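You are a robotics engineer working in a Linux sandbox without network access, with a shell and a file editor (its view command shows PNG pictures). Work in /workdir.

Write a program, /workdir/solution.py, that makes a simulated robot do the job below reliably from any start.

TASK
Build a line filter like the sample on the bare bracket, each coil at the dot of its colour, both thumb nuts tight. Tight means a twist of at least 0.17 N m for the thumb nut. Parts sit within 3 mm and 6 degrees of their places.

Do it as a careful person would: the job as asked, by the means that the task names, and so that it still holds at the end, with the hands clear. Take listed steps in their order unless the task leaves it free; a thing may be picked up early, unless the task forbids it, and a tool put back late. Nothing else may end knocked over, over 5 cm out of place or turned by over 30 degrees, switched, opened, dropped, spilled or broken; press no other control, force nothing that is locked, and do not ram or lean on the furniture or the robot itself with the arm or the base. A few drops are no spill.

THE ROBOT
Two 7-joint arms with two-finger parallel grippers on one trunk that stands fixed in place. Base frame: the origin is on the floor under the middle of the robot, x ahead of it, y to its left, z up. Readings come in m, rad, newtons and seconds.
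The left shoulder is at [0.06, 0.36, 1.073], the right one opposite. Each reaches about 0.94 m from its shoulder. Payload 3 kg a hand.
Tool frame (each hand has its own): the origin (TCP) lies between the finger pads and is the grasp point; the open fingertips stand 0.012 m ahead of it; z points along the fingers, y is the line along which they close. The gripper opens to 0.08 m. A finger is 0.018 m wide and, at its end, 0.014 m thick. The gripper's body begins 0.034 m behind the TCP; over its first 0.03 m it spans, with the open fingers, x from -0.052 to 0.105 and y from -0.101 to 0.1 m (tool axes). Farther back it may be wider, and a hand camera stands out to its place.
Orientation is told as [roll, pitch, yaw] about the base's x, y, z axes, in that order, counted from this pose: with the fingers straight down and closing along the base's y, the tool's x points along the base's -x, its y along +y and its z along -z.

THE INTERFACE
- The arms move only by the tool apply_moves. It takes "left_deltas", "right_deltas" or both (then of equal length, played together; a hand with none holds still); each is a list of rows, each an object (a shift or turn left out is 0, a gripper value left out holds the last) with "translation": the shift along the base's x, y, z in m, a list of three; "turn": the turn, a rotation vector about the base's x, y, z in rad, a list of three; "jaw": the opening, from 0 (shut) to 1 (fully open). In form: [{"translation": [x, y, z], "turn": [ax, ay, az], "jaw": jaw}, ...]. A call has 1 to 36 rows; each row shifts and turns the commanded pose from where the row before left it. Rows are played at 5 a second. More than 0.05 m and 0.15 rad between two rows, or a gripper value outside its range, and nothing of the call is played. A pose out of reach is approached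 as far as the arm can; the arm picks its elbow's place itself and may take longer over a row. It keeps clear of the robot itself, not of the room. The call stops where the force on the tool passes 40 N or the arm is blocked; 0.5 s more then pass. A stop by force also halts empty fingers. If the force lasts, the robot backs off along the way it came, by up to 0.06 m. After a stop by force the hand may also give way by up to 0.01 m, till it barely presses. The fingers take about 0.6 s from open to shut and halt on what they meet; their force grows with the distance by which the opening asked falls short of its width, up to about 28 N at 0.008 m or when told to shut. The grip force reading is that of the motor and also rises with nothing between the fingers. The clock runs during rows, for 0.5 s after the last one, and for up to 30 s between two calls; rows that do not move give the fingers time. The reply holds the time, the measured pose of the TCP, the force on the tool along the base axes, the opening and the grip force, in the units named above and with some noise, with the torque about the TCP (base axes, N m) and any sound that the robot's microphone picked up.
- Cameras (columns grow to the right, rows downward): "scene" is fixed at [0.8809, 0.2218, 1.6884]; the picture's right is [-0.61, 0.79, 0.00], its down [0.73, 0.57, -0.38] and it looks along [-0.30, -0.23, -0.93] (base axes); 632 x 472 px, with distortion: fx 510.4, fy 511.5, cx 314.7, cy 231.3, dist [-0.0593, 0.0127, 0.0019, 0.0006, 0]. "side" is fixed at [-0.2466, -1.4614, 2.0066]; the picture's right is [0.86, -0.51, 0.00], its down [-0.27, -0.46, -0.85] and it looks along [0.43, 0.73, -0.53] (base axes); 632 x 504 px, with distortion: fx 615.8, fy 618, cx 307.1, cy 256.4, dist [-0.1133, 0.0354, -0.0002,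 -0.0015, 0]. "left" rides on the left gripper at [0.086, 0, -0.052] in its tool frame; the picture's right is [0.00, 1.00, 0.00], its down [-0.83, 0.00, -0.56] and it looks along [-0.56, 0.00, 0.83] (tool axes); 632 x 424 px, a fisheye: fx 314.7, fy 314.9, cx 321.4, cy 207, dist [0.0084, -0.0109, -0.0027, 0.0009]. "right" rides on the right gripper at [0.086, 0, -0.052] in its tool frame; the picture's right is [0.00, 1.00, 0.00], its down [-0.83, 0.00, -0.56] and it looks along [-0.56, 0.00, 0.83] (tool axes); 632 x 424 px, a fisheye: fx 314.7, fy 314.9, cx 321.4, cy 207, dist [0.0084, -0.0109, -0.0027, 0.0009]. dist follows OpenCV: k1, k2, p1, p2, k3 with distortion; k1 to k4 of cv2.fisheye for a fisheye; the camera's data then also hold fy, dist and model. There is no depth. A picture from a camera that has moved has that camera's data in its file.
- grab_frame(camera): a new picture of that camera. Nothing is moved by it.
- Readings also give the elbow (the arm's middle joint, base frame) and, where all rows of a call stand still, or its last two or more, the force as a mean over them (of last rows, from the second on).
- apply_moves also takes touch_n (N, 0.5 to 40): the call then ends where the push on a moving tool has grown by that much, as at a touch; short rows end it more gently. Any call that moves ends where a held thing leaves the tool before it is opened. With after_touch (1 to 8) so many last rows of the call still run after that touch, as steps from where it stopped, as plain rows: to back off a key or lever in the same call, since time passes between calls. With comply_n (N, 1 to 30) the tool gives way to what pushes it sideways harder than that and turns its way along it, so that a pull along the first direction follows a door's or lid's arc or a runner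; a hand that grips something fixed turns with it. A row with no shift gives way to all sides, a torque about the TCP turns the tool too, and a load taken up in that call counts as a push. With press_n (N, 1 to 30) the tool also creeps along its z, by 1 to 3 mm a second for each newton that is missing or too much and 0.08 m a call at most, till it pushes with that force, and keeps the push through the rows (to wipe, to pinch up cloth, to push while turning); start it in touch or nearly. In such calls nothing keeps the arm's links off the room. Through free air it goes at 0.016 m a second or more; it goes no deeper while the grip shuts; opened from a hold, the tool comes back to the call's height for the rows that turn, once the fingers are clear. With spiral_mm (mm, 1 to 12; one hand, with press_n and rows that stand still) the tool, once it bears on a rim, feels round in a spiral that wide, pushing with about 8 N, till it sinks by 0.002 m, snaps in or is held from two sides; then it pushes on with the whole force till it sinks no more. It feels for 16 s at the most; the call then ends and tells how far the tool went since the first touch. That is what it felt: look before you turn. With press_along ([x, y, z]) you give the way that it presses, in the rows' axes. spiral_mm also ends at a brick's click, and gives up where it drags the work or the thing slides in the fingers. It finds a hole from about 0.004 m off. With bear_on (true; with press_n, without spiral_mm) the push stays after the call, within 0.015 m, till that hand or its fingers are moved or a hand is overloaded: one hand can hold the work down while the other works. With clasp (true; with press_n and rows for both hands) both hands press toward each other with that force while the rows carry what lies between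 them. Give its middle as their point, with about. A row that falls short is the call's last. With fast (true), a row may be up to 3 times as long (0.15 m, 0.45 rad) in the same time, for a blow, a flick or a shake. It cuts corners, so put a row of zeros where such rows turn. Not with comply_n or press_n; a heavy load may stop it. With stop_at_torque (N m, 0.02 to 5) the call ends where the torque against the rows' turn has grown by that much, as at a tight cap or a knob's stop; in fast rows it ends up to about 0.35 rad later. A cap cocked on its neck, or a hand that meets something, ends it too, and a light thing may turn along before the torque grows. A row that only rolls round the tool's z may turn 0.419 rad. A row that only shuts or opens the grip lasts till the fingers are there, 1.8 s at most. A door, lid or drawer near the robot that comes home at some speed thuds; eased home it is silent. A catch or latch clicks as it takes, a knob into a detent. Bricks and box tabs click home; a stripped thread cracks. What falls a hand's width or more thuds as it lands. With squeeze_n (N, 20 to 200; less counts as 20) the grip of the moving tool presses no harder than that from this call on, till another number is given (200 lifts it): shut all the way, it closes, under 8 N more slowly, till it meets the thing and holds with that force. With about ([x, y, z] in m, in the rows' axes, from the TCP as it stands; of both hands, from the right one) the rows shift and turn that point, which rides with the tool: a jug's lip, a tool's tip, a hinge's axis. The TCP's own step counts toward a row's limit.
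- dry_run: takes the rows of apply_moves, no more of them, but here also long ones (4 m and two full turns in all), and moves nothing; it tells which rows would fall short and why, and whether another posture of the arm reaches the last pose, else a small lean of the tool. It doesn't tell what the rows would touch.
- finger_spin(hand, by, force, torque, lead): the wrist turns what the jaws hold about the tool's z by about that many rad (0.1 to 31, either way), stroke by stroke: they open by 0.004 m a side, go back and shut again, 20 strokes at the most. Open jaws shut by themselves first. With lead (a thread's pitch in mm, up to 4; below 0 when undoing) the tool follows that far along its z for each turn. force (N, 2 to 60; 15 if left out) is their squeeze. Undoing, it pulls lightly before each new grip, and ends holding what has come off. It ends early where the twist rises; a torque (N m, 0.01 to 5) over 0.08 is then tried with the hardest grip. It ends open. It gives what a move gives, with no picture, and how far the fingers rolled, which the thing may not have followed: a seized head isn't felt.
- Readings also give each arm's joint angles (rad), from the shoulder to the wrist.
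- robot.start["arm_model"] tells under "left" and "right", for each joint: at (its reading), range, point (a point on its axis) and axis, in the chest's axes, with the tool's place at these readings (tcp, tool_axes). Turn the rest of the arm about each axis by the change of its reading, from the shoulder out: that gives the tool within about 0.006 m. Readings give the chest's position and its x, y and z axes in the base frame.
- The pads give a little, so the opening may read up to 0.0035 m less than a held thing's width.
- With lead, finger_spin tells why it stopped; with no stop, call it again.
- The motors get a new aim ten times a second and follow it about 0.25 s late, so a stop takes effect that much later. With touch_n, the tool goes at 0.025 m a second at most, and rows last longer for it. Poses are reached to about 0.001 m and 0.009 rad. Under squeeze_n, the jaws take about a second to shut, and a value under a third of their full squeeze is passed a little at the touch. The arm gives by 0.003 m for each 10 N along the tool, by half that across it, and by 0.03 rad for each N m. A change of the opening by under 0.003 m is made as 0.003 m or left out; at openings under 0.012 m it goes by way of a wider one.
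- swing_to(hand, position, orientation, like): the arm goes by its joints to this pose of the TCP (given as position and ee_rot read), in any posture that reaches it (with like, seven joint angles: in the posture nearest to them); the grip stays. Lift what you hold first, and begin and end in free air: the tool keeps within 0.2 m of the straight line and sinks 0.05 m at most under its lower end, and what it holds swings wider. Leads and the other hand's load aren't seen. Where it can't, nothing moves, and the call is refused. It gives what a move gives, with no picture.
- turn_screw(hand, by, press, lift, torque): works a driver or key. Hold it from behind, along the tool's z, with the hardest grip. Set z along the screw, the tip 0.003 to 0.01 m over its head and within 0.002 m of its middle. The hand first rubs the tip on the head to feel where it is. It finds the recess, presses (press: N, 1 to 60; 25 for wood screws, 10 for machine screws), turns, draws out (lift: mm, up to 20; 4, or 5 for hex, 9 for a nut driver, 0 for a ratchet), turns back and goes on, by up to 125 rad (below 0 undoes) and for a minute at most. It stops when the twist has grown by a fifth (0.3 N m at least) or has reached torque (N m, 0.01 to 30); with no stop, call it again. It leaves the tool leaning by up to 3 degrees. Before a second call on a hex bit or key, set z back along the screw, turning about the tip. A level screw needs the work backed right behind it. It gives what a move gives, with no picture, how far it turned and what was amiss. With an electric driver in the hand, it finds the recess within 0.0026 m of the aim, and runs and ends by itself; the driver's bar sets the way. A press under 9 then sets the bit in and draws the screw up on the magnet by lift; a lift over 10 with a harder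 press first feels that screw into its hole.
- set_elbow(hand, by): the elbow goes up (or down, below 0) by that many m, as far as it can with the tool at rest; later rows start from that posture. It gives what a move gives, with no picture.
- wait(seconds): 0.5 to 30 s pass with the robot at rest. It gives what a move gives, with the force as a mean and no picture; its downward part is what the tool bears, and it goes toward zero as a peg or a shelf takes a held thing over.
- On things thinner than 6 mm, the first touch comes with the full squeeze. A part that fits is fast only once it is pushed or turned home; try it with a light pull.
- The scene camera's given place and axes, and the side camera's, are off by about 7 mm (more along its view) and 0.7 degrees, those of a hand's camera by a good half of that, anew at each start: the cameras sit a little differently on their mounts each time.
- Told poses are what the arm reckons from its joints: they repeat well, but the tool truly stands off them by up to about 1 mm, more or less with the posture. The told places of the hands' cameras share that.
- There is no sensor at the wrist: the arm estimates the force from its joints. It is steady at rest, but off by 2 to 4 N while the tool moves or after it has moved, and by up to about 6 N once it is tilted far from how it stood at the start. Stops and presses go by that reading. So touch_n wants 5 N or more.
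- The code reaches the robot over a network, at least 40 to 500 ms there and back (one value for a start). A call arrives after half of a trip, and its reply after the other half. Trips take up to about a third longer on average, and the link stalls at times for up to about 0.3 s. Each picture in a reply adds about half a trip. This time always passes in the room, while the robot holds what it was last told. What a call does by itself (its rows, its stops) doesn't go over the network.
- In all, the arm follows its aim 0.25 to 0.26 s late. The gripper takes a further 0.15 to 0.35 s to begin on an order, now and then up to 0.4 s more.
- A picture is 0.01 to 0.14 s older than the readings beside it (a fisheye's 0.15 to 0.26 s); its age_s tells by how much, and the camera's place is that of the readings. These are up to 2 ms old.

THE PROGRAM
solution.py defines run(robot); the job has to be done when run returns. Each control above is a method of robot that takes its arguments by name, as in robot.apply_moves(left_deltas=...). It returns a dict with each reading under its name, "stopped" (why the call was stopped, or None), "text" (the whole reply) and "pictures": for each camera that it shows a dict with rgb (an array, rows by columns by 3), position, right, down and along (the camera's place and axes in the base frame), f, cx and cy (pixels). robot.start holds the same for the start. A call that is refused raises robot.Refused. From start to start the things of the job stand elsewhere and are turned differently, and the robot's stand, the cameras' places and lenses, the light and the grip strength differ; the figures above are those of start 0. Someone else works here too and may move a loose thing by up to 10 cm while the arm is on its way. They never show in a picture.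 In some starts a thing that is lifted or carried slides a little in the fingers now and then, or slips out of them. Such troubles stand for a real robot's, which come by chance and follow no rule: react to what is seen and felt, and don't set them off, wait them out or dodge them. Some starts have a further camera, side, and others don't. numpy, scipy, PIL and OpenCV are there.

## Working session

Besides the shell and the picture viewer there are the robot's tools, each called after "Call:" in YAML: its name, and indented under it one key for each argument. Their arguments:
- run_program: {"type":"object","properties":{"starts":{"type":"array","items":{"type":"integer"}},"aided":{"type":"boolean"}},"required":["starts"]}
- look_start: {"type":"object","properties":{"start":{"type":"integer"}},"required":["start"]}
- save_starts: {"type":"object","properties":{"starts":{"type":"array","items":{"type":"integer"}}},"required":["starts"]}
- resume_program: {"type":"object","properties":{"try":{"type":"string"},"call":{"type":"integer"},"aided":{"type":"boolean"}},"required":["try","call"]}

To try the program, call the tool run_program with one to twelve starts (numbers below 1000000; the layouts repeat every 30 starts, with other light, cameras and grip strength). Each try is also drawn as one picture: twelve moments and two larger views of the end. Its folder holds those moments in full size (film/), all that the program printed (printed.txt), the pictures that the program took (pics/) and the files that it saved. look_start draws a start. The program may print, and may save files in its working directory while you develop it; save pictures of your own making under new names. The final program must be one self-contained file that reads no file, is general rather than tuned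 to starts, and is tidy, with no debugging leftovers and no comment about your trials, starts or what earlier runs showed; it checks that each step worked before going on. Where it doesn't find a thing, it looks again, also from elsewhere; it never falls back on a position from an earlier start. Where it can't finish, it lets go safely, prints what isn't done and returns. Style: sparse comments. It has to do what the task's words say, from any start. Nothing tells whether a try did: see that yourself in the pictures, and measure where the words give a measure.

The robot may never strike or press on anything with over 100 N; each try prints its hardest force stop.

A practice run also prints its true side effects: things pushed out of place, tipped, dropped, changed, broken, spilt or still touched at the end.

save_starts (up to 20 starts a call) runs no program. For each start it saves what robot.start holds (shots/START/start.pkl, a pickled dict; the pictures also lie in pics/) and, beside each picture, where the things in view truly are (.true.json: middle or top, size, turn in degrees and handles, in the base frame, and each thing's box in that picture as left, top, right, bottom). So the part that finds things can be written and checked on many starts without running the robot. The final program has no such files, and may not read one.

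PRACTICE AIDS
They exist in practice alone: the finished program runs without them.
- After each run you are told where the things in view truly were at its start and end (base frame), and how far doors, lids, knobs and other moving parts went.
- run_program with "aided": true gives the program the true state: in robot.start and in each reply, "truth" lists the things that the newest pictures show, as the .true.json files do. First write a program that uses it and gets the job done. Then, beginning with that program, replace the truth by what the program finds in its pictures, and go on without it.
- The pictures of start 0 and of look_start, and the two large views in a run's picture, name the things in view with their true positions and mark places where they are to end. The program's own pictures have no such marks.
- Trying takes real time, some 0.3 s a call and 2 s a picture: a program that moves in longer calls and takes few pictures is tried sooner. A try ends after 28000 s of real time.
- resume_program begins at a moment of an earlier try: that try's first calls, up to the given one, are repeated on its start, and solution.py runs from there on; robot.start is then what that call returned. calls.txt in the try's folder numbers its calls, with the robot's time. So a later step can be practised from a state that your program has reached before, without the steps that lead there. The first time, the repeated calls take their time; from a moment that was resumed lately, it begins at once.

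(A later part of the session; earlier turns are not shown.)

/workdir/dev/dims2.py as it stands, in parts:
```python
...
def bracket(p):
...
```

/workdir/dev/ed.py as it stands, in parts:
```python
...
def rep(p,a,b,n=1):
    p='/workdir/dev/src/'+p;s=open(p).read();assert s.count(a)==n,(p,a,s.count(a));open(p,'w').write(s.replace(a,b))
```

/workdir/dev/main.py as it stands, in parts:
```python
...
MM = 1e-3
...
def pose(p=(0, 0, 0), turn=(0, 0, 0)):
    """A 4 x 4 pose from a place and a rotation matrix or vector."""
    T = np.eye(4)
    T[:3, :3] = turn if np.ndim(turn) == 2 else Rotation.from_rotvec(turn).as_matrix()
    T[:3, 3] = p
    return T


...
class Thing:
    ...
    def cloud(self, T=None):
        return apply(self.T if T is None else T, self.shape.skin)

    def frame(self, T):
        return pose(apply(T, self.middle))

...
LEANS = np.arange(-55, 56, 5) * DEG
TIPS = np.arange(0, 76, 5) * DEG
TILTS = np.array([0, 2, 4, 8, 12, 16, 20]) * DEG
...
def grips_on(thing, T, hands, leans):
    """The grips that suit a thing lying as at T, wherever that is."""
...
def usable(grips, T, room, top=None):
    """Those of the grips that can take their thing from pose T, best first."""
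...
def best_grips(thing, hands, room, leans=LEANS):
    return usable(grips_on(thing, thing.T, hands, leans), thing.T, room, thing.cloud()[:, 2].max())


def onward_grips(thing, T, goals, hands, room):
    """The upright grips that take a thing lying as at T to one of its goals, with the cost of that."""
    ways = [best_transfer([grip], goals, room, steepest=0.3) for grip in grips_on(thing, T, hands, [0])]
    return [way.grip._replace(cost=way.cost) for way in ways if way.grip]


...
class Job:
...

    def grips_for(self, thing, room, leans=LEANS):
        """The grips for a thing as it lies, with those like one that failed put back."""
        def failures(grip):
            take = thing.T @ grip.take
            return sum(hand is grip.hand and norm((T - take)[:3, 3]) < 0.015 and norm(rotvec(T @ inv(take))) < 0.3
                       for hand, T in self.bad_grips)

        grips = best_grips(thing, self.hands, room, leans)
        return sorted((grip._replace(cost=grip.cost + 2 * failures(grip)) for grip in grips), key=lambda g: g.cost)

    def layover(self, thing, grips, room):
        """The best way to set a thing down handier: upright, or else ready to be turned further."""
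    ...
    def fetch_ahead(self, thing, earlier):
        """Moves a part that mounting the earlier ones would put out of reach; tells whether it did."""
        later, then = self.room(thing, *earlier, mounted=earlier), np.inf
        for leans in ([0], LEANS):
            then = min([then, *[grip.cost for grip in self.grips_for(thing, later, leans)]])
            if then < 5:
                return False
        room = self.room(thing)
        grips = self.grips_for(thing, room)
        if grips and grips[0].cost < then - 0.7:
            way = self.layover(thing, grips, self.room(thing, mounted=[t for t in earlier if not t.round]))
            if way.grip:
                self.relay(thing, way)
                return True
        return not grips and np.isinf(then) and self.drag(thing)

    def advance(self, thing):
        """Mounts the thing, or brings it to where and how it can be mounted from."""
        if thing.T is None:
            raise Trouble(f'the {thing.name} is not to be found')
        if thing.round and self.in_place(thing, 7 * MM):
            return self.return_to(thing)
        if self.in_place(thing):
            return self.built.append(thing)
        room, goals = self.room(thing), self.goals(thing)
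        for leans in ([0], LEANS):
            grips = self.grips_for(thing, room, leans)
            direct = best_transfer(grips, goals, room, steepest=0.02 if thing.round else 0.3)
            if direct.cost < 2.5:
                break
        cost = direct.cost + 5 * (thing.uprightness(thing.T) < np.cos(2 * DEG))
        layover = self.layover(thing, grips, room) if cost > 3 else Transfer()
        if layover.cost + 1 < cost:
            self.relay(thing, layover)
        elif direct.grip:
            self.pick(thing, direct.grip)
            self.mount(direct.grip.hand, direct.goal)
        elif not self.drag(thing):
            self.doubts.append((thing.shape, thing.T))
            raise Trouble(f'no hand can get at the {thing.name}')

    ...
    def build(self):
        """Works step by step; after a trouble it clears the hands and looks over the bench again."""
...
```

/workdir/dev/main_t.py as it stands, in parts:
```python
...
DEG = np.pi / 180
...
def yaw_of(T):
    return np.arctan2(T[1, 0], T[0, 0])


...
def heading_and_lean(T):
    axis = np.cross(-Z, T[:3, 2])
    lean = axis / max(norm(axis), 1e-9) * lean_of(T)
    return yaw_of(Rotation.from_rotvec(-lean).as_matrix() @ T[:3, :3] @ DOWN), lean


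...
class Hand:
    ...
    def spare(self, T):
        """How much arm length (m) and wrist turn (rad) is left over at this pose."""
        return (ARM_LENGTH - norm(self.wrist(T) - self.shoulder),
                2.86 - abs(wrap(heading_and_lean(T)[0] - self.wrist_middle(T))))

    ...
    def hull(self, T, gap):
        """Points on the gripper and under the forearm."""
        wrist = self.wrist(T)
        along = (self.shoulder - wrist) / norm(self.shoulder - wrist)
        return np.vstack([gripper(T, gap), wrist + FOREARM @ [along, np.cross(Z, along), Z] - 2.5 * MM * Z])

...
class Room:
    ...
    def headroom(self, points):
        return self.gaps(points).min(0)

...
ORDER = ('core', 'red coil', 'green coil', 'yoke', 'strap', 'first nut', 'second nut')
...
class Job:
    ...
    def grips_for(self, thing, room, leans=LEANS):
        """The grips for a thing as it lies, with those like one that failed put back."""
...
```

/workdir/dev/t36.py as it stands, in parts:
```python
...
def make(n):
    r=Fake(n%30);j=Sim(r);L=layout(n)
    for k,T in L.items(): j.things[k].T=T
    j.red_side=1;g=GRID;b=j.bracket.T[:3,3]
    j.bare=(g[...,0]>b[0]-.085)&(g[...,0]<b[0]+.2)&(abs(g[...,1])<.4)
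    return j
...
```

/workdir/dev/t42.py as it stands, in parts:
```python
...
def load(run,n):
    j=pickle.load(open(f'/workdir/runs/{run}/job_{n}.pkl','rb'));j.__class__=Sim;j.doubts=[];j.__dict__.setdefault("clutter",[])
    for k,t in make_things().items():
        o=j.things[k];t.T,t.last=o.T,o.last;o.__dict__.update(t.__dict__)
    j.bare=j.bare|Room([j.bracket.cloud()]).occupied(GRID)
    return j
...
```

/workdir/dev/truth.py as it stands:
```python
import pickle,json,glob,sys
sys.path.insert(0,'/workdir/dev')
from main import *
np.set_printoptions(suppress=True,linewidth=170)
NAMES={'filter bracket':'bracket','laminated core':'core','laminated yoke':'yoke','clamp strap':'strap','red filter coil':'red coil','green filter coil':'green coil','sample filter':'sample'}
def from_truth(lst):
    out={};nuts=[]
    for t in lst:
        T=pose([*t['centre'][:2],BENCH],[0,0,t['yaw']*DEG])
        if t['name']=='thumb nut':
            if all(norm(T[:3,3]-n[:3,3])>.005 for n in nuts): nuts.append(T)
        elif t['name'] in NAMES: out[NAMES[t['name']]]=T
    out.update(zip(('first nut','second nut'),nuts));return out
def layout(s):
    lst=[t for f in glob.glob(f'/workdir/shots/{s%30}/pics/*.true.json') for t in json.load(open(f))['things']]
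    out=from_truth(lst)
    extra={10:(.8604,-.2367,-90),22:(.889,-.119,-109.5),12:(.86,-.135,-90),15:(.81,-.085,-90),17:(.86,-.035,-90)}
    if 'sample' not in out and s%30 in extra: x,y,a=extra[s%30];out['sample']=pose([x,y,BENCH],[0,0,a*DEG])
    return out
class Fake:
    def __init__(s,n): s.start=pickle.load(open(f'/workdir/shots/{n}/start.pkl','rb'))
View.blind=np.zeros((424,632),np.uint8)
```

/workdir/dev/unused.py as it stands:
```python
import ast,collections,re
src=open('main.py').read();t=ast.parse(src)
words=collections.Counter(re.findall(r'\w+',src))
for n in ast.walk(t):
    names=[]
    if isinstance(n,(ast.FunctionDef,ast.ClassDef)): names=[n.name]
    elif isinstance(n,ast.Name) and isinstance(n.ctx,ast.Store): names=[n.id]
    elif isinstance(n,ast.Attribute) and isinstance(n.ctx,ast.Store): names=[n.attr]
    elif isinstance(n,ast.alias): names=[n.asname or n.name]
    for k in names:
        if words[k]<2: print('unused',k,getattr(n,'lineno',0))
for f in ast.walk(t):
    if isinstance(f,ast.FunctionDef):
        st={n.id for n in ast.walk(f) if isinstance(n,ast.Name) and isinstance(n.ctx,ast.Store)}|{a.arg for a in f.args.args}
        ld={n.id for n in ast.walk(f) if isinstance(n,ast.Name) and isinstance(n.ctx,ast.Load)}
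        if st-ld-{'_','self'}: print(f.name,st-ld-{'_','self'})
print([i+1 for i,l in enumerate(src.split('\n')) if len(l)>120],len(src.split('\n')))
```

```bash
cd /workdir/dev; cat src/40_hand.py; sed -n 272,322p src/60_job.py
```

```text
# ---------------------------------------------------------------- the hands

OPEN = 0.08
ARM_LENGTH = 0.719


def box_skin(*spans):
    """Points on the faces of a box given by its three spans in mm."""
    grid = np.stack(np.meshgrid(*[np.linspace(a, b, int((b - a) / 6) + 2) for a, b in spans]), -1).reshape(-1, 3)
    return np.unique(grid[((grid == grid.min(0)) | (grid == grid.max(0))).any(1)], axis=0) * MM


PAD = box_skin((-9, 9), (0, 14), (-7, 12))
SHANK = np.vstack([box_skin((-10.5, 10.5), (6, 21), (-16, -7)), box_skin((-10.5, 10.5), (6, 27), (-36, -16))])
HOUSING = np.vstack([box_skin((-17, 17), (-100, 100), (-46, -34)), box_skin((-24, 24), (-103, 103), (-80, -46)),
                     box_skin((-55, -27), (-19, 19), (-85, -45)), box_skin((-55, 55), (-55, 55), (-135, -105))])
HAND_CAMERA = np.vstack([box_skin((82, 102), (-16, 16), (-60, -49)), box_skin((72, 111), (-16, 16), (-85, -60)),
                         box_skin((48, 72), (-16, 16), (-90, -73))])
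FOREARM = np.array([(x, y, -70 * np.sqrt(1 - (y / 110) ** 2 - (min(x, 0) / 110) ** 2))
                    for x in range(-48, 200, 8) for y in range(-96, 97, 8)]) * MM


def pads(gap):
    return np.vstack([(PAD + gap / 2 * Y) * [1, k, 1] for k in (-1, 1)])


def gripper(T, gap):
    """Points on the gripper, all but the pads lowered by a margin."""
    shanks = [(SHANK + gap / 2 * Y) * [1, k, 1] for k in (-1, 1)]
    return np.vstack([apply(T, pads(gap)), apply(T, np.vstack([*shanks, HOUSING, HAND_CAMERA])) - 2.5 * MM * Z])


class Hand:
    def __init__(self, robot, side):
        self.robot, self.side = robot, side
        self.sign = 1 if side == 'left' else -1
        self.shoulder = np.add(robot.start['chest position'], robot.start['arm_model'][side]['point'][0])
        self.rest = pose([0.42, 0.5 * self.sign, 1.0], DOWN)
        self.mount, self.bench, self.calibrated = np.zeros(6), BENCH, False
        self.aim = None
        self.load = self.held = None
        self.read(robot.start)
        self.posture = self.joints

    def read(self, reply):
        turn = Rotation.from_euler('xyz', reply[self.side + '_ee_rot']).as_matrix() @ DOWN
        self.T = pose(reply[self.side + '_position'], turn)
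        self.gap = reply[self.side + '_finger_gap']
        self.twist = reply[self.side + '_moment'][2]
        self.joints = list(reply[self.side + '_joint angles'])
        if self.aim is None or reply['stopped'] or not self.is_at(self.aim, 2.5 * MM, 0.02):
            self.aim = self.T
        return reply

    def is_at(self, T, near=3 * MM, angle=0.03):
        return norm(self.T[:3, 3] - T[:3, 3]) < near and norm(rotvec(self.T @ inv(T))) < angle

    def wrist_middle(self, T):
        """The heading at which the last joint stands in the middle of its range."""
        reach = T[:3, 3] - 0.207 * T[:3, 2] - self.shoulder
        return np.arctan2(reach[1], reach[0]) - self.sign * np.pi / 4

    def wrist(self, T):
        """Where the forearm ends."""
        point = T[:3, 3] - 0.207 * T[:3, 2]
        inward = np.cross(T[:3, 2], np.cross(self.shoulder - point, T[:3, 2]))
        return point + 0.088 * inward / norm(inward)

    def spare(self, T):
        """How much arm length (m) and wrist turn (rad) is left over at this pose."""
        return (ARM_LENGTH - norm(self.wrist(T) - self.shoulder),
                2.86 - abs(wrap(heading_and_lean(T)[0] - self.wrist_middle(T))))

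    def reaches(self, T):
        length, turn = self.spare(T)
        outward = (T[:2, 3] - self.shoulder[:2]) / norm(T[:2, 3] - self.shoulder[:2])
        return length > 4 * MM and turn > 0.25 and T[:2, 2] @ outward > -0.3

    def hull(self, T, gap):
        """Points on the gripper and under the forearm."""
        wrist = self.wrist(T)
        along = (self.shoulder - wrist) / norm(self.shoulder - wrist)
        return np.vstack([gripper(T, gap), wrist + FOREARM @ [along, np.cross(Z, along), Z] - 2.5 * MM * Z])

    def between(self, start, end, stride=0.04):
        """Poses from start to end that turn the wrist the way its range allows."""
        (h0, lean0), (h1, lean1) = heading_and_lean(start), heading_and_lean(end)
        if abs(wrap(h1 - h0)) < 0.2:
            h1 = h0 + wrap(h1 - h0)
        else:
            h0, h1 = (m + wrap(h - m) for h, m in ((h0, self.wrist_middle(start)), (h1, self.wrist_middle(end))))
        way = end[:3, 3] - start[:3, 3]
        count = int(max(norm(way) / stride, (abs(h1 - h0) + norm(lean1 - lean0)) / 0.14)) + 1
        return [pose(start[:3, 3] + t * way, tool_axes(h0 + t * (h1 - h0), lean0 + t * (lean1 - lean0)))
                for t in np.arange(1, count + 1) / count]

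    def play(self, rows, **options):
        """Plays the rows; returns why they were stopped, or None."""
        for first in range(0, len(rows), 36):
            reply = self.robot.apply_moves(**{self.side + '_deltas': rows[first:first + 36]}, **options)
            if reply['stopped']:
                break
        self.read(reply)
        if self.load:
            self.load.last = self.T[:3, 3]
        if self.load and (self.gap < 6 * MM or 'left the tool' in (reply['stopped'] or '')):
            lost, self.load = self.load, None
            raise Trouble(f'the {lost.name} slipped out of the fingers')
        return reply['stopped']

    def move(self, *stations, stride=0.04, jaw=None, **options):
        poses = [T for a, b in zip([self.aim, *stations], stations) for T in self.between(a, b, stride)]
        rows = [{'translation': (b - a)[:3, 3].tolist(), 'turn': rotvec(b @ inv(a)).tolist()}
                for a, b in zip([self.aim, *poses], poses)]
        if jaw is not None:
            rows[0]['jaw'] = min(jaw / OPEN, 1.0)
        self.aim = poses[-1]
        return self.play(rows, **options)

    def go(self, *stations, **options):
        stopped = self.move(*stations, **options)
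        if not stopped and not self.is_at(stations[-1]):
            stopped = self.move(stations[-1], stride=0.01)
        if stopped or not self.is_at(stations[-1], 5 * MM, 0.05):
            raise Trouble(f'the {self.side} hand did not get through')

    def ease(self, T, stride=5 * MM):
        """Goes gently to T, where nothing should be in the way."""
        for _ in range(2):
            self.move(T, stride=stride, touch_n=9)
            if self.is_at(T):
                return
        raise Trouble(f'something is in the way of the {self.side} hand')

    def elbow_out(self):
        """How far the elbow has wandered to the side."""
        return abs(self.joints[2])

    def raise_elbow(self):
        """Gives the arm, at rest, the posture that it began with."""
        if self.elbow_out() > 0.35:
            self.read(self.robot.swing_to(hand=self.side, position=self.rest[:3, 3].tolist(),
                                          orientation=[0, 0, 0], like=self.posture))

    def set_jaw(self, gap):
        return self.play([{'jaw': min(gap / OPEN, 1.0)}])

    def settle(self, T, points, near):
        """Nudges the hand until points that ride with it (tool frame) lie level within near of where T has them."""
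        for attempt in range(6):
            errors = apply(T, points) - apply(self.T, points)
            if norm(errors[:, :2], axis=1).max() < near * (1 + attempt / 5):
                break
            turn = rotvec(T @ inv(self.T))
            turn *= 0.7 * (abs(turn) > [0.007, 0.007, 0.003])
            shift = 0.7 * errors.mean(0) - np.cross(turn, self.T[:3, :3] @ np.mean(points, 0))
            aim = pose(self.aim[:3, 3] + shift, Rotation.from_rotvec(turn).as_matrix() @ self.aim[:3, :3])
            self.move(shifted(aim, 2 * MM * Z), aim)

    def look(self):
        self.read(self.robot.wait(seconds=0.5))
        picture = self.robot.grab_frame(camera=self.side)['pictures'][self.side]
        return View(picture, self.T[:3, 3], self.gap, self.mount)


def camera_on(target, distance, heading, pitch):
    """The tool pose that has the target in the middle of the picture."""
    camera = pose(turn=tool_axes(heading, pitch * np.array([-np.sin(heading), np.cos(heading), 0]))) @ CAMERA
    return pose(np.array(target) - distance * camera[:3, 2], camera[:3, :3]) @ inv(CAMERA)


            if hand.load:
                self.refit_load(view, hand)
            if self.refit(view, self.bracket, hand, (2, 6), 0.36):
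                return view
        raise Trouble('the bracket is not where it was')

    def in_sight(self, thing, T):
        """The share of the thing that nothing hides from the camera of a hand at T."""
        points, eye = thinned(thing.cloud(), 100), (T @ CAMERA)[:3, 3]
        hidden = [shape.hides(apply(inv(P), points), apply(inv(P), eye)) for shape, P in self.others(thing)]
        return 1 - np.any(hidden, 0).mean()

    def look_at(self, thing, hand, tool, jaw):
        """Measures a loose thing, from over the tool pose if it shows from there; the hand ends over that pose."""
        if hand.elbow_out() > 0.8:
            self.park(hand)
        over = vantage = shifted(tool, 0.05 * Z)
        if self.in_sight(thing, over) < 0.65:
            room, middle, heading = self.room(), apply(thing.T, thing.middle), heading_and_lean(tool)[0]
            poses = [camera_on(middle, 0.2, heading + turn * DEG, pitch) for pitch in (0.3, 0, 0.6)
                     for turn in sorted(range(-180, 180, 30), key=abs)]
            poses = [over, *[P for P in poses if room.cost(hand, P, max(jaw, 0.04)) < 0.9]]
            vantage = max(poses, key=lambda P: min(self.in_sight(thing, P), 0.85))
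        self.travel(hand, vantage, jaw or 0.06)
        view = hand.look()
        if not self.refit(view, thing, hand, (2, 5, 12), 0.3) or self.other_way_up(view, thing, hand):
            self.doubts.append((thing.shape, thing.T))
            raise Trouble(f'the {thing.name} does not lie where and how it was taken to')
        if vantage is not over or not jaw:
            self.travel(hand, over, jaw)

    # ------------------------------------------------------------ picking and setting down

    def note_clutter(self, place):
        """From now on counts as an obstacle what is neither bare bench nor a known thing beside or beyond a place."""
        unknown = np.uint8(~self.bare & ~self.room().occupied(GRID))
        unknown = cv2.dilate(cv2.erode(unknown, np.ones((13, 13))), np.ones((9, 9))) > 0
        near = (norm(GRID - place, axis=2) < 0.16) & (GRID[..., 0] > place[0] - 0.02)
        self.clutter.append(GRID[unknown & near] + 0.04 * Z)

    def pick(self, thing, grip):
        hand = grip.hand
        self.look_at(thing, hand, thing.T @ grip.take, grip.opening)
        take = thing.T @ grip.take
        closing = (thing.T @ grip.tool)[:3, 1]
        up = Z - closing[2] * closing
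        self.bad_grips.append((hand, take))
        thing.last = take[:3, 3]
        self.bare |= Room([thing.cloud()]).occupied(GRID)
        try:
            hand.ease(shifted(take, 0.05 * Z))
```

```bash
cd /workdir/dev; cat t42.py; ls ../runs | tail -40; ls ../runs/036_start*/ | head -60; cat ../runs/035_start400/printed.txt; ls ../runs/035_start400
```

```text
"""relocate + plan on checkpoints of stuck states"""
from t36 import *
def load(run,n):
    j=pickle.load(open(f'/workdir/runs/{run}/job_{n}.pkl','rb'));j.__class__=Sim;j.doubts=[];j.__dict__.setdefault("clutter",[])
    for k,t in make_things().items():
        o=j.things[k];t.T,t.last=o.T,o.last;o.__dict__.update(t.__dict__)
    j.bare=j.bare|Room([j.bracket.cloud()]).occupied(GRID)
    return j
if __name__=='__main__':
  for a in sys.argv[1:]:
    run,n=a.split('@');run='031_start'+run if '_' not in run else run;j=load(run,n);t=time.time()
    L=[e for e in pickle.load(open(f'/workdir/runs/{run}/log.pkl','rb'))['log'] if e['n']<=int(n)][-8:]
    th=next(j.things[k] for k in ORDER if j.things[k] not in j.built and not (k=="yoke" and j.things[k].T is not None and j.in_place(j.things[k])));th.T=None
    j.locate(Overview([[e['view'] for e in L[:4]],[e['view'] for e in L[4:]]]))
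    tr=[(t['centre'],t['tilt']) for e in L for t in e['truth'] if th.T is not None and norm(apply(th.T,th.middle)-t['centre'])<.012][:1]
    print(a,th.name,None if th.T is None else (apply(th.T,th.middle).round(4),round(np.arccos(min(1,th.T[2,2]))/DEG)),tr,end=' ')
    try:
        for _ in range(4):
            if th not in j.built: j.advance(th)
    except Trouble as e: j.log+=f' !!{e}'
    print(j.log,f'{time.time()-t:.0f}s',flush=True)
033_start222
033_start225
033_start233
033_start237
033_start239
033_start8001
033_start8019
033_start8024
033_start8028
034_start300
034_start301
034_start303
034_start304
034_start306
034_start308
034_start309
034_start313
034_start314
034_start317
034_start322
034_start325
035_start400
035_start401
035_start402
035_start405
035_start406
035_start408
035_start409
035_start410
035_start411
035_start414
035_start416
035_start418
036_start340
036_start370
036_start430
036_start460
037_start9010
037_start9040
037_start9070
../runs/036_start340/:
calls.txt
film
film.png
job_131.pkl
job_156.pkl
job_182.pkl
job_248.pkl
job_26.pkl
job_265.pkl
job_48.pkl
job_73.pkl
job_97.pkl
log.pkl
pics
printed.txt
solution.py
trace.txt

../runs/036_start370/:
calls.txt
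film
film.png
job_122.pkl
job_147.pkl
job_181.pkl
job_208.pkl
job_26.pkl
job_275.pkl
job_318.pkl
job_40.pkl
job_65.pkl
job_93.pkl
log.pkl
pics
printed.txt
solution.py
trace.txt

../runs/036_start430/:
calls.txt
film
film.png
job_101.pkl
job_124.pkl
job_150.pkl
job_26.pkl
job_268.pkl
job_283.pkl
job_51.pkl
job_78.pkl
log.pkl
pics
printed.txt
solution.py
trace.txt

../runs/036_start460/:
calls.txt
film
Trouble: no hand can get at the second nut
Trouble: no hand can get at the second nut
Trouble: no hand can get at the second nut
Trouble: no hand can get at the second nut
Trouble: no hand can get at the second nut
Trouble: no hand can get at the second nut
Not mounted: second nut
calls.txt
film
film.png
pics
printed.txt
solution.py
```

```bash
cd /workdir/dev; export OMP_NUM_THREADS=1; cat t36.py; cat > t62.py <<'EOF'
from t42 import *
import glob
for run in ['032_start220','036_start340','036_start370','036_start430','036_start460','037_start9010','037_start9040','037_start9070']:
    j=load(run,26)
    th=max((j.things[n] for n in ('first nut','second nut')),key=lambda t:t.T[0,3])
    earlier=[j.things[n] for n in ORDER if j.things[n] is not th]
    room=j.room(th);later=j.room(th,*earlier,mounted=earlier)
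    out=[]
    for r in (room,later):
        G=j.grips_for(th,r);out.append((len(G),round(G[0].cost,1) if G else None))
    g=j.grips_for(th,room)
    print(run,th.name,(th.T[:3,3]*1e3).round(1),'sample',(j.things['sample'].T[:3,3]*1e3).round(1),round(yaw_of(j.things['sample'].T)/DEG,1),'bracket',(j.bracket.T[:3,3]*1e3).round(1),round(yaw_of(j.bracket.T)/DEG,1),'sh',(j.hands[1].shoulder*1e3).round(1),out)
    for x in g[:3]:
        T=th.T@x.take;print('   ',x.hand.side,round(x.cost,1),'head',round(heading_and_lean(T)[0]/DEG),'lean',(heading_and_lean(T)[1]/DEG).round(),'open',round(x.opening*1e3),np.round(x.hand.spare(T),4),(room.headroom(x.hand.hull(T,x.opening))*1e3).round(1))
EOF
python t62.py
```

```text
"""offline plan of the whole job; arg2: seeds of a 10cm move"""
from truth import *;import time
class Sim(Job):
    log=''
    def take_stock(s): pass
    def stand_back(s): pass
    def pick(s,th,g): s.cur=th;s.log+=f' {th.name[:3]}:{g.hand.side[0]}{g.cost:.0f}'*int(g.cost>2.5)
    def mount(s,h,goal): s.cur.T=goal;s.built.append(s.cur)
    def set_down(s,h,goal,tipped): s.cur.T=goal;s.log+=f' RELAY({s.cur.name[:3]})'
    def drag(s,th):
        room=s.room(th);d=best_drag(th,s.hands,room,s.free_spots(th,th.T,room),30)
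        if not d.hand: d=best_drag(th,s.hands,room,s.free_spots(th,th.T,room),12)
        if d.hand: th.T=d.end;s.log+=f' DRAG({th.name[:3]},{d.hand.side[0]},c{d.cost:.1f},L{lean_of(d.start)/DEG:.0f},{d.way.round(3)})'
        return bool(d.hand)
    def build(s):
        for _ in range(16):
            waiting=[s.things[n] for n in ORDER if s.things[n] not in s.built]
            if not waiting: return
            if not any(s.fetch_ahead(t,waiting[:k]) for k,t in enumerate(waiting) if k): s.advance(waiting[0])
        s.log+=' LOOP'
def make(n):
    r=Fake(n%30);j=Sim(r);L=layout(n)
    for k,T in L.items(): j.things[k].T=T
    j.red_side=1;g=GRID;b=j.bracket.T[:3,3]
    j.bare=(g[...,0]>b[0]-.085)&(g[...,0]<b[0]+.2)&(abs(g[...,1])<.4)
    return j
if __name__=='__main__':
  for n in eval(sys.argv[1]):
    j=make(n);t=time.time();rng=np.random.default_rng(n);mv=''
    if any(x.T is None for x in j.things.values()): print(n,'missing',[k for k,x in j.things.items() if x.T is None]);continue
    while n>=30 and not mv:
        th=j.things[ORDER[rng.integers(7)]];a=rng.uniform(0,7);T=shifted(th.T,rng.uniform(.05,.1)*np.array([np.cos(a),np.sin(a),0]))
        if stands_free(th,T,j.room(th)) and T[0,3]>j.bracket.T[0,3]-.06: th.T=T;mv=f'{th.name}->{T[:2,3].round(2)}'
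    try: j.build()
    except Trouble as e: j.log+=f' !!{e}'
    print(n,mv,j.log,f'{time.time()-t:.0f}s',flush=True)
032_start220 second nut [ 878.  -100.4  759.7] sample [ 859.8 -235.5  759.4] -89.5 bracket [772.8   8.  759.6] -82.5 sh [  59.8 -359.9 1073. ] [(2, np.float64(7.2)), (1, np.float64(7.2))]
    right 7.2 head 148 lean [ -6. -25.   0.] open 42 [0.0062 1.4258] [  1.3 -29.2 -56.3]
    right 7.4 head 148 lean [ -9. -30.   0.] open 42 [0.0116 1.4493] [  1.3  -7.  -43.9]
036_start340 second nut [ 879.7 -100.1  759.9] sample [ 861.  -235.7  760.2] -89.9 bracket [773.9   8.6 760.3] -82.5 sh [  60.  -360.  1073.1] [(1, np.float64(7.2)), (1, np.float64(7.2))]
    right 7.2 head 148 lean [ -6. -25.   0.] open 42 [0.0046 1.4255] [  1.3 -29.9 -57. ]
036_start370 second nut [880.4 -99.  760. ] sample [ 862.6 -234.8  760.1] -89.7 bracket [773.9   9.4 760.2] -82.3 sh [  60.  -360.1 1073. ] [(1, np.float64(7.5)), (0, None)]
    right 7.5 head 148 lean [ -9. -30.   0.] open 42 [0.009  1.4501] [  0.9  -7.6 -43.8]
036_start430 second nut [ 879.8 -100.2  760. ] sample [ 861.4 -236.2  760.1] -90.0 bracket [773.3   8.5 760.7] -82.4 sh [  60. -360. 1073.] [(1, np.float64(7.2)), (1, np.float64(7.2))]
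    right 7.2 head 148 lean [ -6. -25.   0.] open 42 [0.0046 1.4253] [  1.3 -30.7 -57.8]
036_start460 second nut [ 879.3 -100.1  759.9] sample [ 861.  -235.5  760. ] -89.8 bracket [773.4   8.5 760.1] -82.5 sh [  59.9 -360.2 1073. ] [(2, np.float64(7.2)), (1, np.float64(7.2))]
    right 7.2 head 148 lean [ -6. -25.   0.] open 42 [0.0049 1.4259] [  1.3 -29.7 -56.8]
    right 7.4 head 148 lean [ -9. -30.   0.] open 42 [0.0103 1.4494] [  1.1  -7.5 -44.5]
037_start9010 second nut [ 879.7 -100.3  760. ] sample [ 861.5 -236.   759.9] -89.9 bracket [773.9   8.4 760.4] -82.5 sh [  60. -360. 1073.] [(1, np.float64(7.2)), (1, np.float64(7.2))]
    right 7.2 head 148 lean [ -6. -25.   0.] open 42 [0.0046 1.4252] [  1.3 -30.5 -46.1]
037_start9040 second nut [880.  -99.9 760. ] sample [ 861.9 -235.5  760. ] -89.7 bracket [774.    8.8 760.1] -82.4 sh [  60.  -360.  1072.9] [(2, np.float64(7.2)), (1, np.float64(7.2))]
    right 7.2 head 148 lean [ -6. -25.   0.] open 42 [0.0043 1.4256] [  1.3 -43.9 -57.7]
    right 7.4 head 148 lean [ -9. -30.   0.] open 42 [0.0097 1.4491] [  1.1  -7.5 -44.5]
037_start9070 second nut [ 878.7 -100.5  759.8] sample [ 860.4 -235.9  759.9] -89.8 bracket [773.3   8.1 759.9] -82.6 sh [  60.1 -359.9 1073.1] [(2, np.float64(7.2)), (0, None)]
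    right 7.2 head 148 lean [ -6. -25.   0.] open 42 [0.0058 1.4253] [  1.3 -43.8 -57.6]
    right 7.4 head 148 lean [ -9. -30.   0.] open 42 [0.0112 1.4489] [  1.3  -7.3 -44.4]
```

```bash
cd /workdir/dev; export OMP_NUM_THREADS=1; cat > t63.py <<'EOF'
from t42 import *
import main
seed=int(sys.argv[1]);rng=np.random.default_rng(seed)
runs=['032_start220','036_start340','036_start370','036_start430','036_start460','037_start9010','037_start9040','037_start9070']
for k in range(int(sys.argv[2])):
    j=load(runs[k%8],26)
    th=max((j.things[n] for n in ('first nut','second nut')),key=lambda t:t.T[0,3])
    for t in (j.things['sample'],th,j.bracket):
        t.T=t.frame(t.T)@pose([*rng.normal(0,1.0*MM,2),rng.normal(0,.3*MM)],[0,0,rng.normal(0,.006) if t is not th else rng.uniform(0,.26)])@inv(t.frame(t.T))@t.T
    earlier=[j.things[n] for n in ORDER if j.things[n] is not th]
    later=j.room(th,*earlier,mounted=earlier);room=j.room(th)
    out=[]
    for name,leans,yaws in (('now',LEANS,[0]),('lean',np.arange(-45,46,1.5)*DEG,[0]),('both',np.arange(-45,46,2.5)*DEG,[0,5,10])):
        t=time.time();n=[]
        for r in (room,later):
            G=[];T0=th.T
            for y in yaws:
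                th.T=T0@pose(turn=y*DEG*Z);G+=best_grips(th,j.hands[1:],r,leans)
            th.T=T0;n.append(len(G))
        out.append(f'{name} {n} {time.time()-t:.0f}s')
    print((th.T[:3,3]*1e3).round(1),*out,flush=True)
EOF
python t63.py 1 10 > a.txt & python t63.py 2 10 > b.txt; wait; cat a.txt b.txt
```

```text
[878.9 -99.9 759.5] now [0, 0] 4s lean [0, 0] 11s both [0, 0] 21s
[ 879.7 -100.4  759.7] now [1, 0] 4s lean [2, 0] 12s both [2, 0] 20s
[880.6 -98.8 760.7] now [0, 0] 3s lean [0, 0] 10s both [3, 0] 23s
[ 878.6 -100.9  760. ] now [1, 0] 4s lean [3, 0] 12s both [5, 1] 19s
[ 880.  -100.6  760.2] now [1, 0] 3s lean [3, 0] 11s both [4, 0] 21s
[ 879.9 -100.8  760.1] now [1, 0] 4s lean [3, 0] 10s both [5, 1] 20s
[ 879.7 -101.3  760. ] now [0, 0] 4s lean [1, 0] 11s both [4, 1] 21s
[ 879.1 -100.1  760.1] now [1, 0] 3s lean [1, 0] 11s both [5, 1] 21s
[877.3 -99.5 759.7] now [1, 0] 4s lean [3, 0] 11s both [3, 0] 21s
[879.5 -99.3 759.9] now [1, 0] 4s lean [2, 0] 10s both [5, 1] 19s
[879.8 -99.2 759.6] now [2, 1] 4s lean [4, 0] 12s both [3, 1] 21s
[ 880.2 -100.7  760. ] now [1, 0] 4s lean [2, 0] 12s both [2, 0] 21s
[ 878.6 -100.5  760.3] now [1, 0] 4s lean [3, 0] 12s both [4, 0] 21s
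[880.  -98.4 759.7] now [0, 0] 4s lean [0, 0] 10s both [3, 0] 21s
[879.4 -98.9 759.9] now [0, 0] 4s lean [3, 0] 11s both [1, 0] 21s
[ 880.4 -101.4  759.6] now [0, 0] 3s lean [0, 0] 11s both [3, 0] 21s
[879.1 -98.1 760.1] now [1, 0] 4s lean [3, 0] 12s both [3, 0] 20s
[ 879.8 -101.4  760.3] now [2, 1] 3s lean [4, 1] 11s both [4, 1] 22s
[ 876.4 -100.6  759.8] now [1, 0] 4s lean [5, 2] 13s both [5, 1] 21s
[ 880.  -102.1  760.2] now [2, 1] 3s lean [5, 3] 11s both [6, 1] 24s
```

```bash
cd /workdir/dev; export OMP_NUM_THREADS=1; cp -r src src_old9; cp src_old8/* src/; cat ed.py; python - <<'EOF'
from ed import *
rep('50_plan.py','''def onward_grips(''','''def fine_grips(thing, hands, room):
    """A search in finer steps, for a thing that is hemmed in."""
    turns = [pose(turn=angle * DEG * Z) for angle in ((0, 5, 10) if thing.round else (0,))]
    grips = [grip._replace(tool=S @ grip.tool, take=S @ grip.take) for S in turns
             for grip in grips_on(thing, thing.T @ S, hands, FINE_LEANS)]
    return usable(grips, thing.T, room, thing.cloud()[:, 2].max())


def onward_grips(''')
rep('50_plan.py','''TIPS = np''','''FINE_LEANS = np.arange(-45, 46, 2.5) * DEG
TIPS = np''')
rep('60_job.py','''    def grips_for(self, thing, room, leans=LEANS):''','''    def grips_for(self, thing, room, leans=LEANS, insist=False):''')
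rep('60_job.py','''        grips = best_grips(thing, self.hands, room, leans)
        return sorted''','''        grips = best_grips(thing, self.hands, room, leans)
        if insist and not grips:
            grips = fine_grips(thing, self.hands, room)
        return sorted''')
rep('60_job.py','''        grips = self.grips_for(thing, room)
        if grips and''','''        grips = self.grips_for(thing, room, insist=True)
        if grips and''')
rep('60_job.py','''            grips = self.grips_for(thing, room, leans)
            direct''','''            grips = self.grips_for(thing, room, leans, insist=leans is LEANS)
            direct''')
EOF
sh build.sh; diff main.py verified_035.py; python unused.py
sed -i 's/room),30)/room))/; /if not d.hand: d=best_drag/d' t36.py
cat > t64.py <<'EOF'
from t42 import *
seed=int(sys.argv[1]);rng=np.random.default_rng(seed)
runs=['032_start220','036_start340','036_start370','036_start430','036_start460','037_start9010','037_start9040','037_start9070']
for k in range(int(sys.argv[2])):
    j=load(runs[k%8],26)
    th=max((j.things[n] for n in ('first nut','second nut')),key=lambda t:t.T[0,3])
    for t in (j.things['sample'],th,j.bracket):
        t.T=t.frame(t.T)@pose([*rng.normal(0,1.0*MM,2),rng.normal(0,.3*MM)],[0,0,rng.normal(0,.006) if t is not th else rng.uniform(0,.26)])@inv(t.frame(t.T))@t.T
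    p=(th.T[:3,3]*1e3).round(1);t=time.time()
    try: j.build()
    except Trouble as e: j.log+=f' !!{e}'
    print(p,j.log,f'{time.time()-t:.0f}s',flush=True)
EOF
timeout 560 python t64.py 1 7 > a.txt & timeout 560 python t64.py 2 7 > b.txt; wait; cat a.txt b.txt
```

```text
def sub(p,a,b,new):
    p='/workdir/dev/src/'+p;s=open(p).read();i=s.index(a);j=s.index(b,i) if b else len(s)
    open(p,'w').write(s[:i]+new+s[j:])
def rep(p,a,b,n=1):
    p='/workdir/dev/src/'+p;s=open(p).read();assert s.count(a)==n,(p,a,s.count(a));open(p,'w').write(s.replace(a,b))
999d998
< FINE_LEANS = np.arange(-45, 46, 2.5) * DEG
1125,1132d1123
< def fine_grips(thing, hands, room):
<     """A search in finer steps, for a thing that is hemmed in."""
<     turns = [pose(turn=angle * DEG * Z) for angle in ((0, 5, 10) if thing.round else (0,))]
<     grips = [grip._replace(tool=S @ grip.tool, take=S @ grip.take) for S in turns
<              for grip in grips_on(thing, thing.T @ S, hands, FINE_LEANS)]
<     return usable(grips, thing.T, room, thing.cloud()[:, 2].max())
< 
< 
1726c1717
<     def grips_for(self, thing, room, leans=LEANS, insist=False):
---
>     def grips_for(self, thing, room, leans=LEANS):
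1734,1735d1724
<         if insist and not grips:
<             grips = fine_grips(thing, self.hands, room)
1765c1754
<         grips = self.grips_for(thing, room, insist=True)
---
>         grips = self.grips_for(thing, room)
1783c1772
<             grips = self.grips_for(thing, room, leans, insist=leans is LEANS)
---
>             grips = self.grips_for(thing, room, leans)
[] 1844
[878.9 -99.9 759.5]  DRAG(sec,r,c10.2,L30,[-0.03  -0.017  0.   ]) sec:r4 RELAY(sec) 59s
[ 879.7 -100.4  759.7]  sec:r7 RELAY(sec) RELAY(sec) 29s
[880.6 -98.8 760.7]  sec:r6 RELAY(sec) RELAY(sec) 37s
[ 878.6 -100.9  760. ]  sec:r6 RELAY(sec) RELAY(sec) 27s
[ 880.  -100.6  760.2]  sec:r7 RELAY(sec) RELAY(sec) 29s
[ 879.9 -100.8  760.1]  sec:r8 RELAY(sec) RELAY(sec) 28s
[ 879.7 -101.3  760. ]  sec:r6 RELAY(sec) RELAY(sec) 38s
[879.8 -99.2 759.6]  sec:r7 RELAY(sec) 45s
[ 880.2 -100.7  760. ]  sec:r7 RELAY(sec) RELAY(sec) 27s
[ 878.6 -100.5  760.3]  sec:r6 RELAY(sec) RELAY(sec) 29s
[880.  -98.4 759.7]  sec:r6 RELAY(sec) RELAY(sec) 38s
[879.4 -98.9 759.9]  sec:r7 RELAY(sec) RELAY(sec) 40s
[ 880.4 -101.4  759.6]  sec:r6 RELAY(sec) RELAY(sec) 41s
[879.1 -98.1 760.1]  sec:r7 RELAY(sec) RELAY(sec) 28s
```

```bash
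cd /workdir/dev; export OMP_NUM_THREADS=1; python su.py 036_start340 2>/dev/null | cut -c1-220 | head -30; timeout 500 python t36.py "range(0,30,2)" > a.txt & timeout 500 python t36.py "range(1,30,2)" > b.txt; wait; cat a.txt b.txt
```

```text
== 036_start340
[97] yoke r c0.2 #17F [101]!!the yoke does not lie where and how it was taken to
[248] second nut r c7.2 at-0,-0,16, w24 L25 T8 o42 DOWN(L25 tip0 up1)
0   str:l4 12s
2   9s
4   8s
6   RELAY(str) 16s
8   str:l4 18s
10   sec:r6 RELAY(sec) RELAY(sec) 36s
12   yok:l3 RELAY(yok) 27s
14   7s
16   cor:r3 16s
18   8s
20   str:r3 11s
22   str:l6 RELAY(str) str:l4 RELAY(sec) 24s
24   7s
26   str:r3 sec:l3 RELAY(sec) 60s
28   str:l3 17s
1   9s
3   6s
5   RELAY(yok) 13s
7   str:l4 17s
9   RELAY(red) RELAY(yok) 23s
11   RELAY(gre) RELAY(yok) fir:l3 31s
13   str:l3 RELAY(str) cor:l7 RELAY(yok) 17s
15   9s
17   str:l3 RELAY(str) RELAY(gre) 17s
19   RELAY(gre) 31s
21   RELAY(yok) 14s
23   str:l5 RELAY(str) RELAY(yok) 22s
25   str:l6 RELAY(str) RELAY(sec) 16s
27   yok:l6 RELAY(yok) RELAY(sec) 37s
29 missing ['sample']
```

```bash
cd /workdir/dev; export OMP_NUM_THREADS=1; cat > t65.py <<'EOF'
from t36 import *
import truth
g=Job.grips_for.__globals__;orig=g['fine_grips']
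def spy(th,h,r):
    t=time.time();G=orig(th,h,r);print('   fine',th.name,len(G),G and round(G[0].cost,1),f'{time.time()-t:.0f}s');return G
g['fine_grips']=spy
for n in eval(sys.argv[1]):
    j=make(n);t=time.time()
    try: j.build()
    except Trouble as e: j.log+=f' !!{e}'
    print(n,j.log,f'{time.time()-t:.0f}s',flush=True)
EOF
python t65.py "[26,12,11]" > a.txt & python t65.py "[27,10,19]" > b.txt; wait; cat a.txt b.txt; cp main.py ../solution.py
```

```text
26  str:r3 sec:l3 RELAY(sec) 58s
12  yok:l3 RELAY(yok) 26s
11  RELAY(gre) RELAY(yok) fir:l3 30s
27  yok:l6 RELAY(yok) RELAY(sec) 38s
   fine second nut 3 6.4 13s
10  sec:r6 RELAY(sec) RELAY(sec) 38s
19  RELAY(gre) 31s
```

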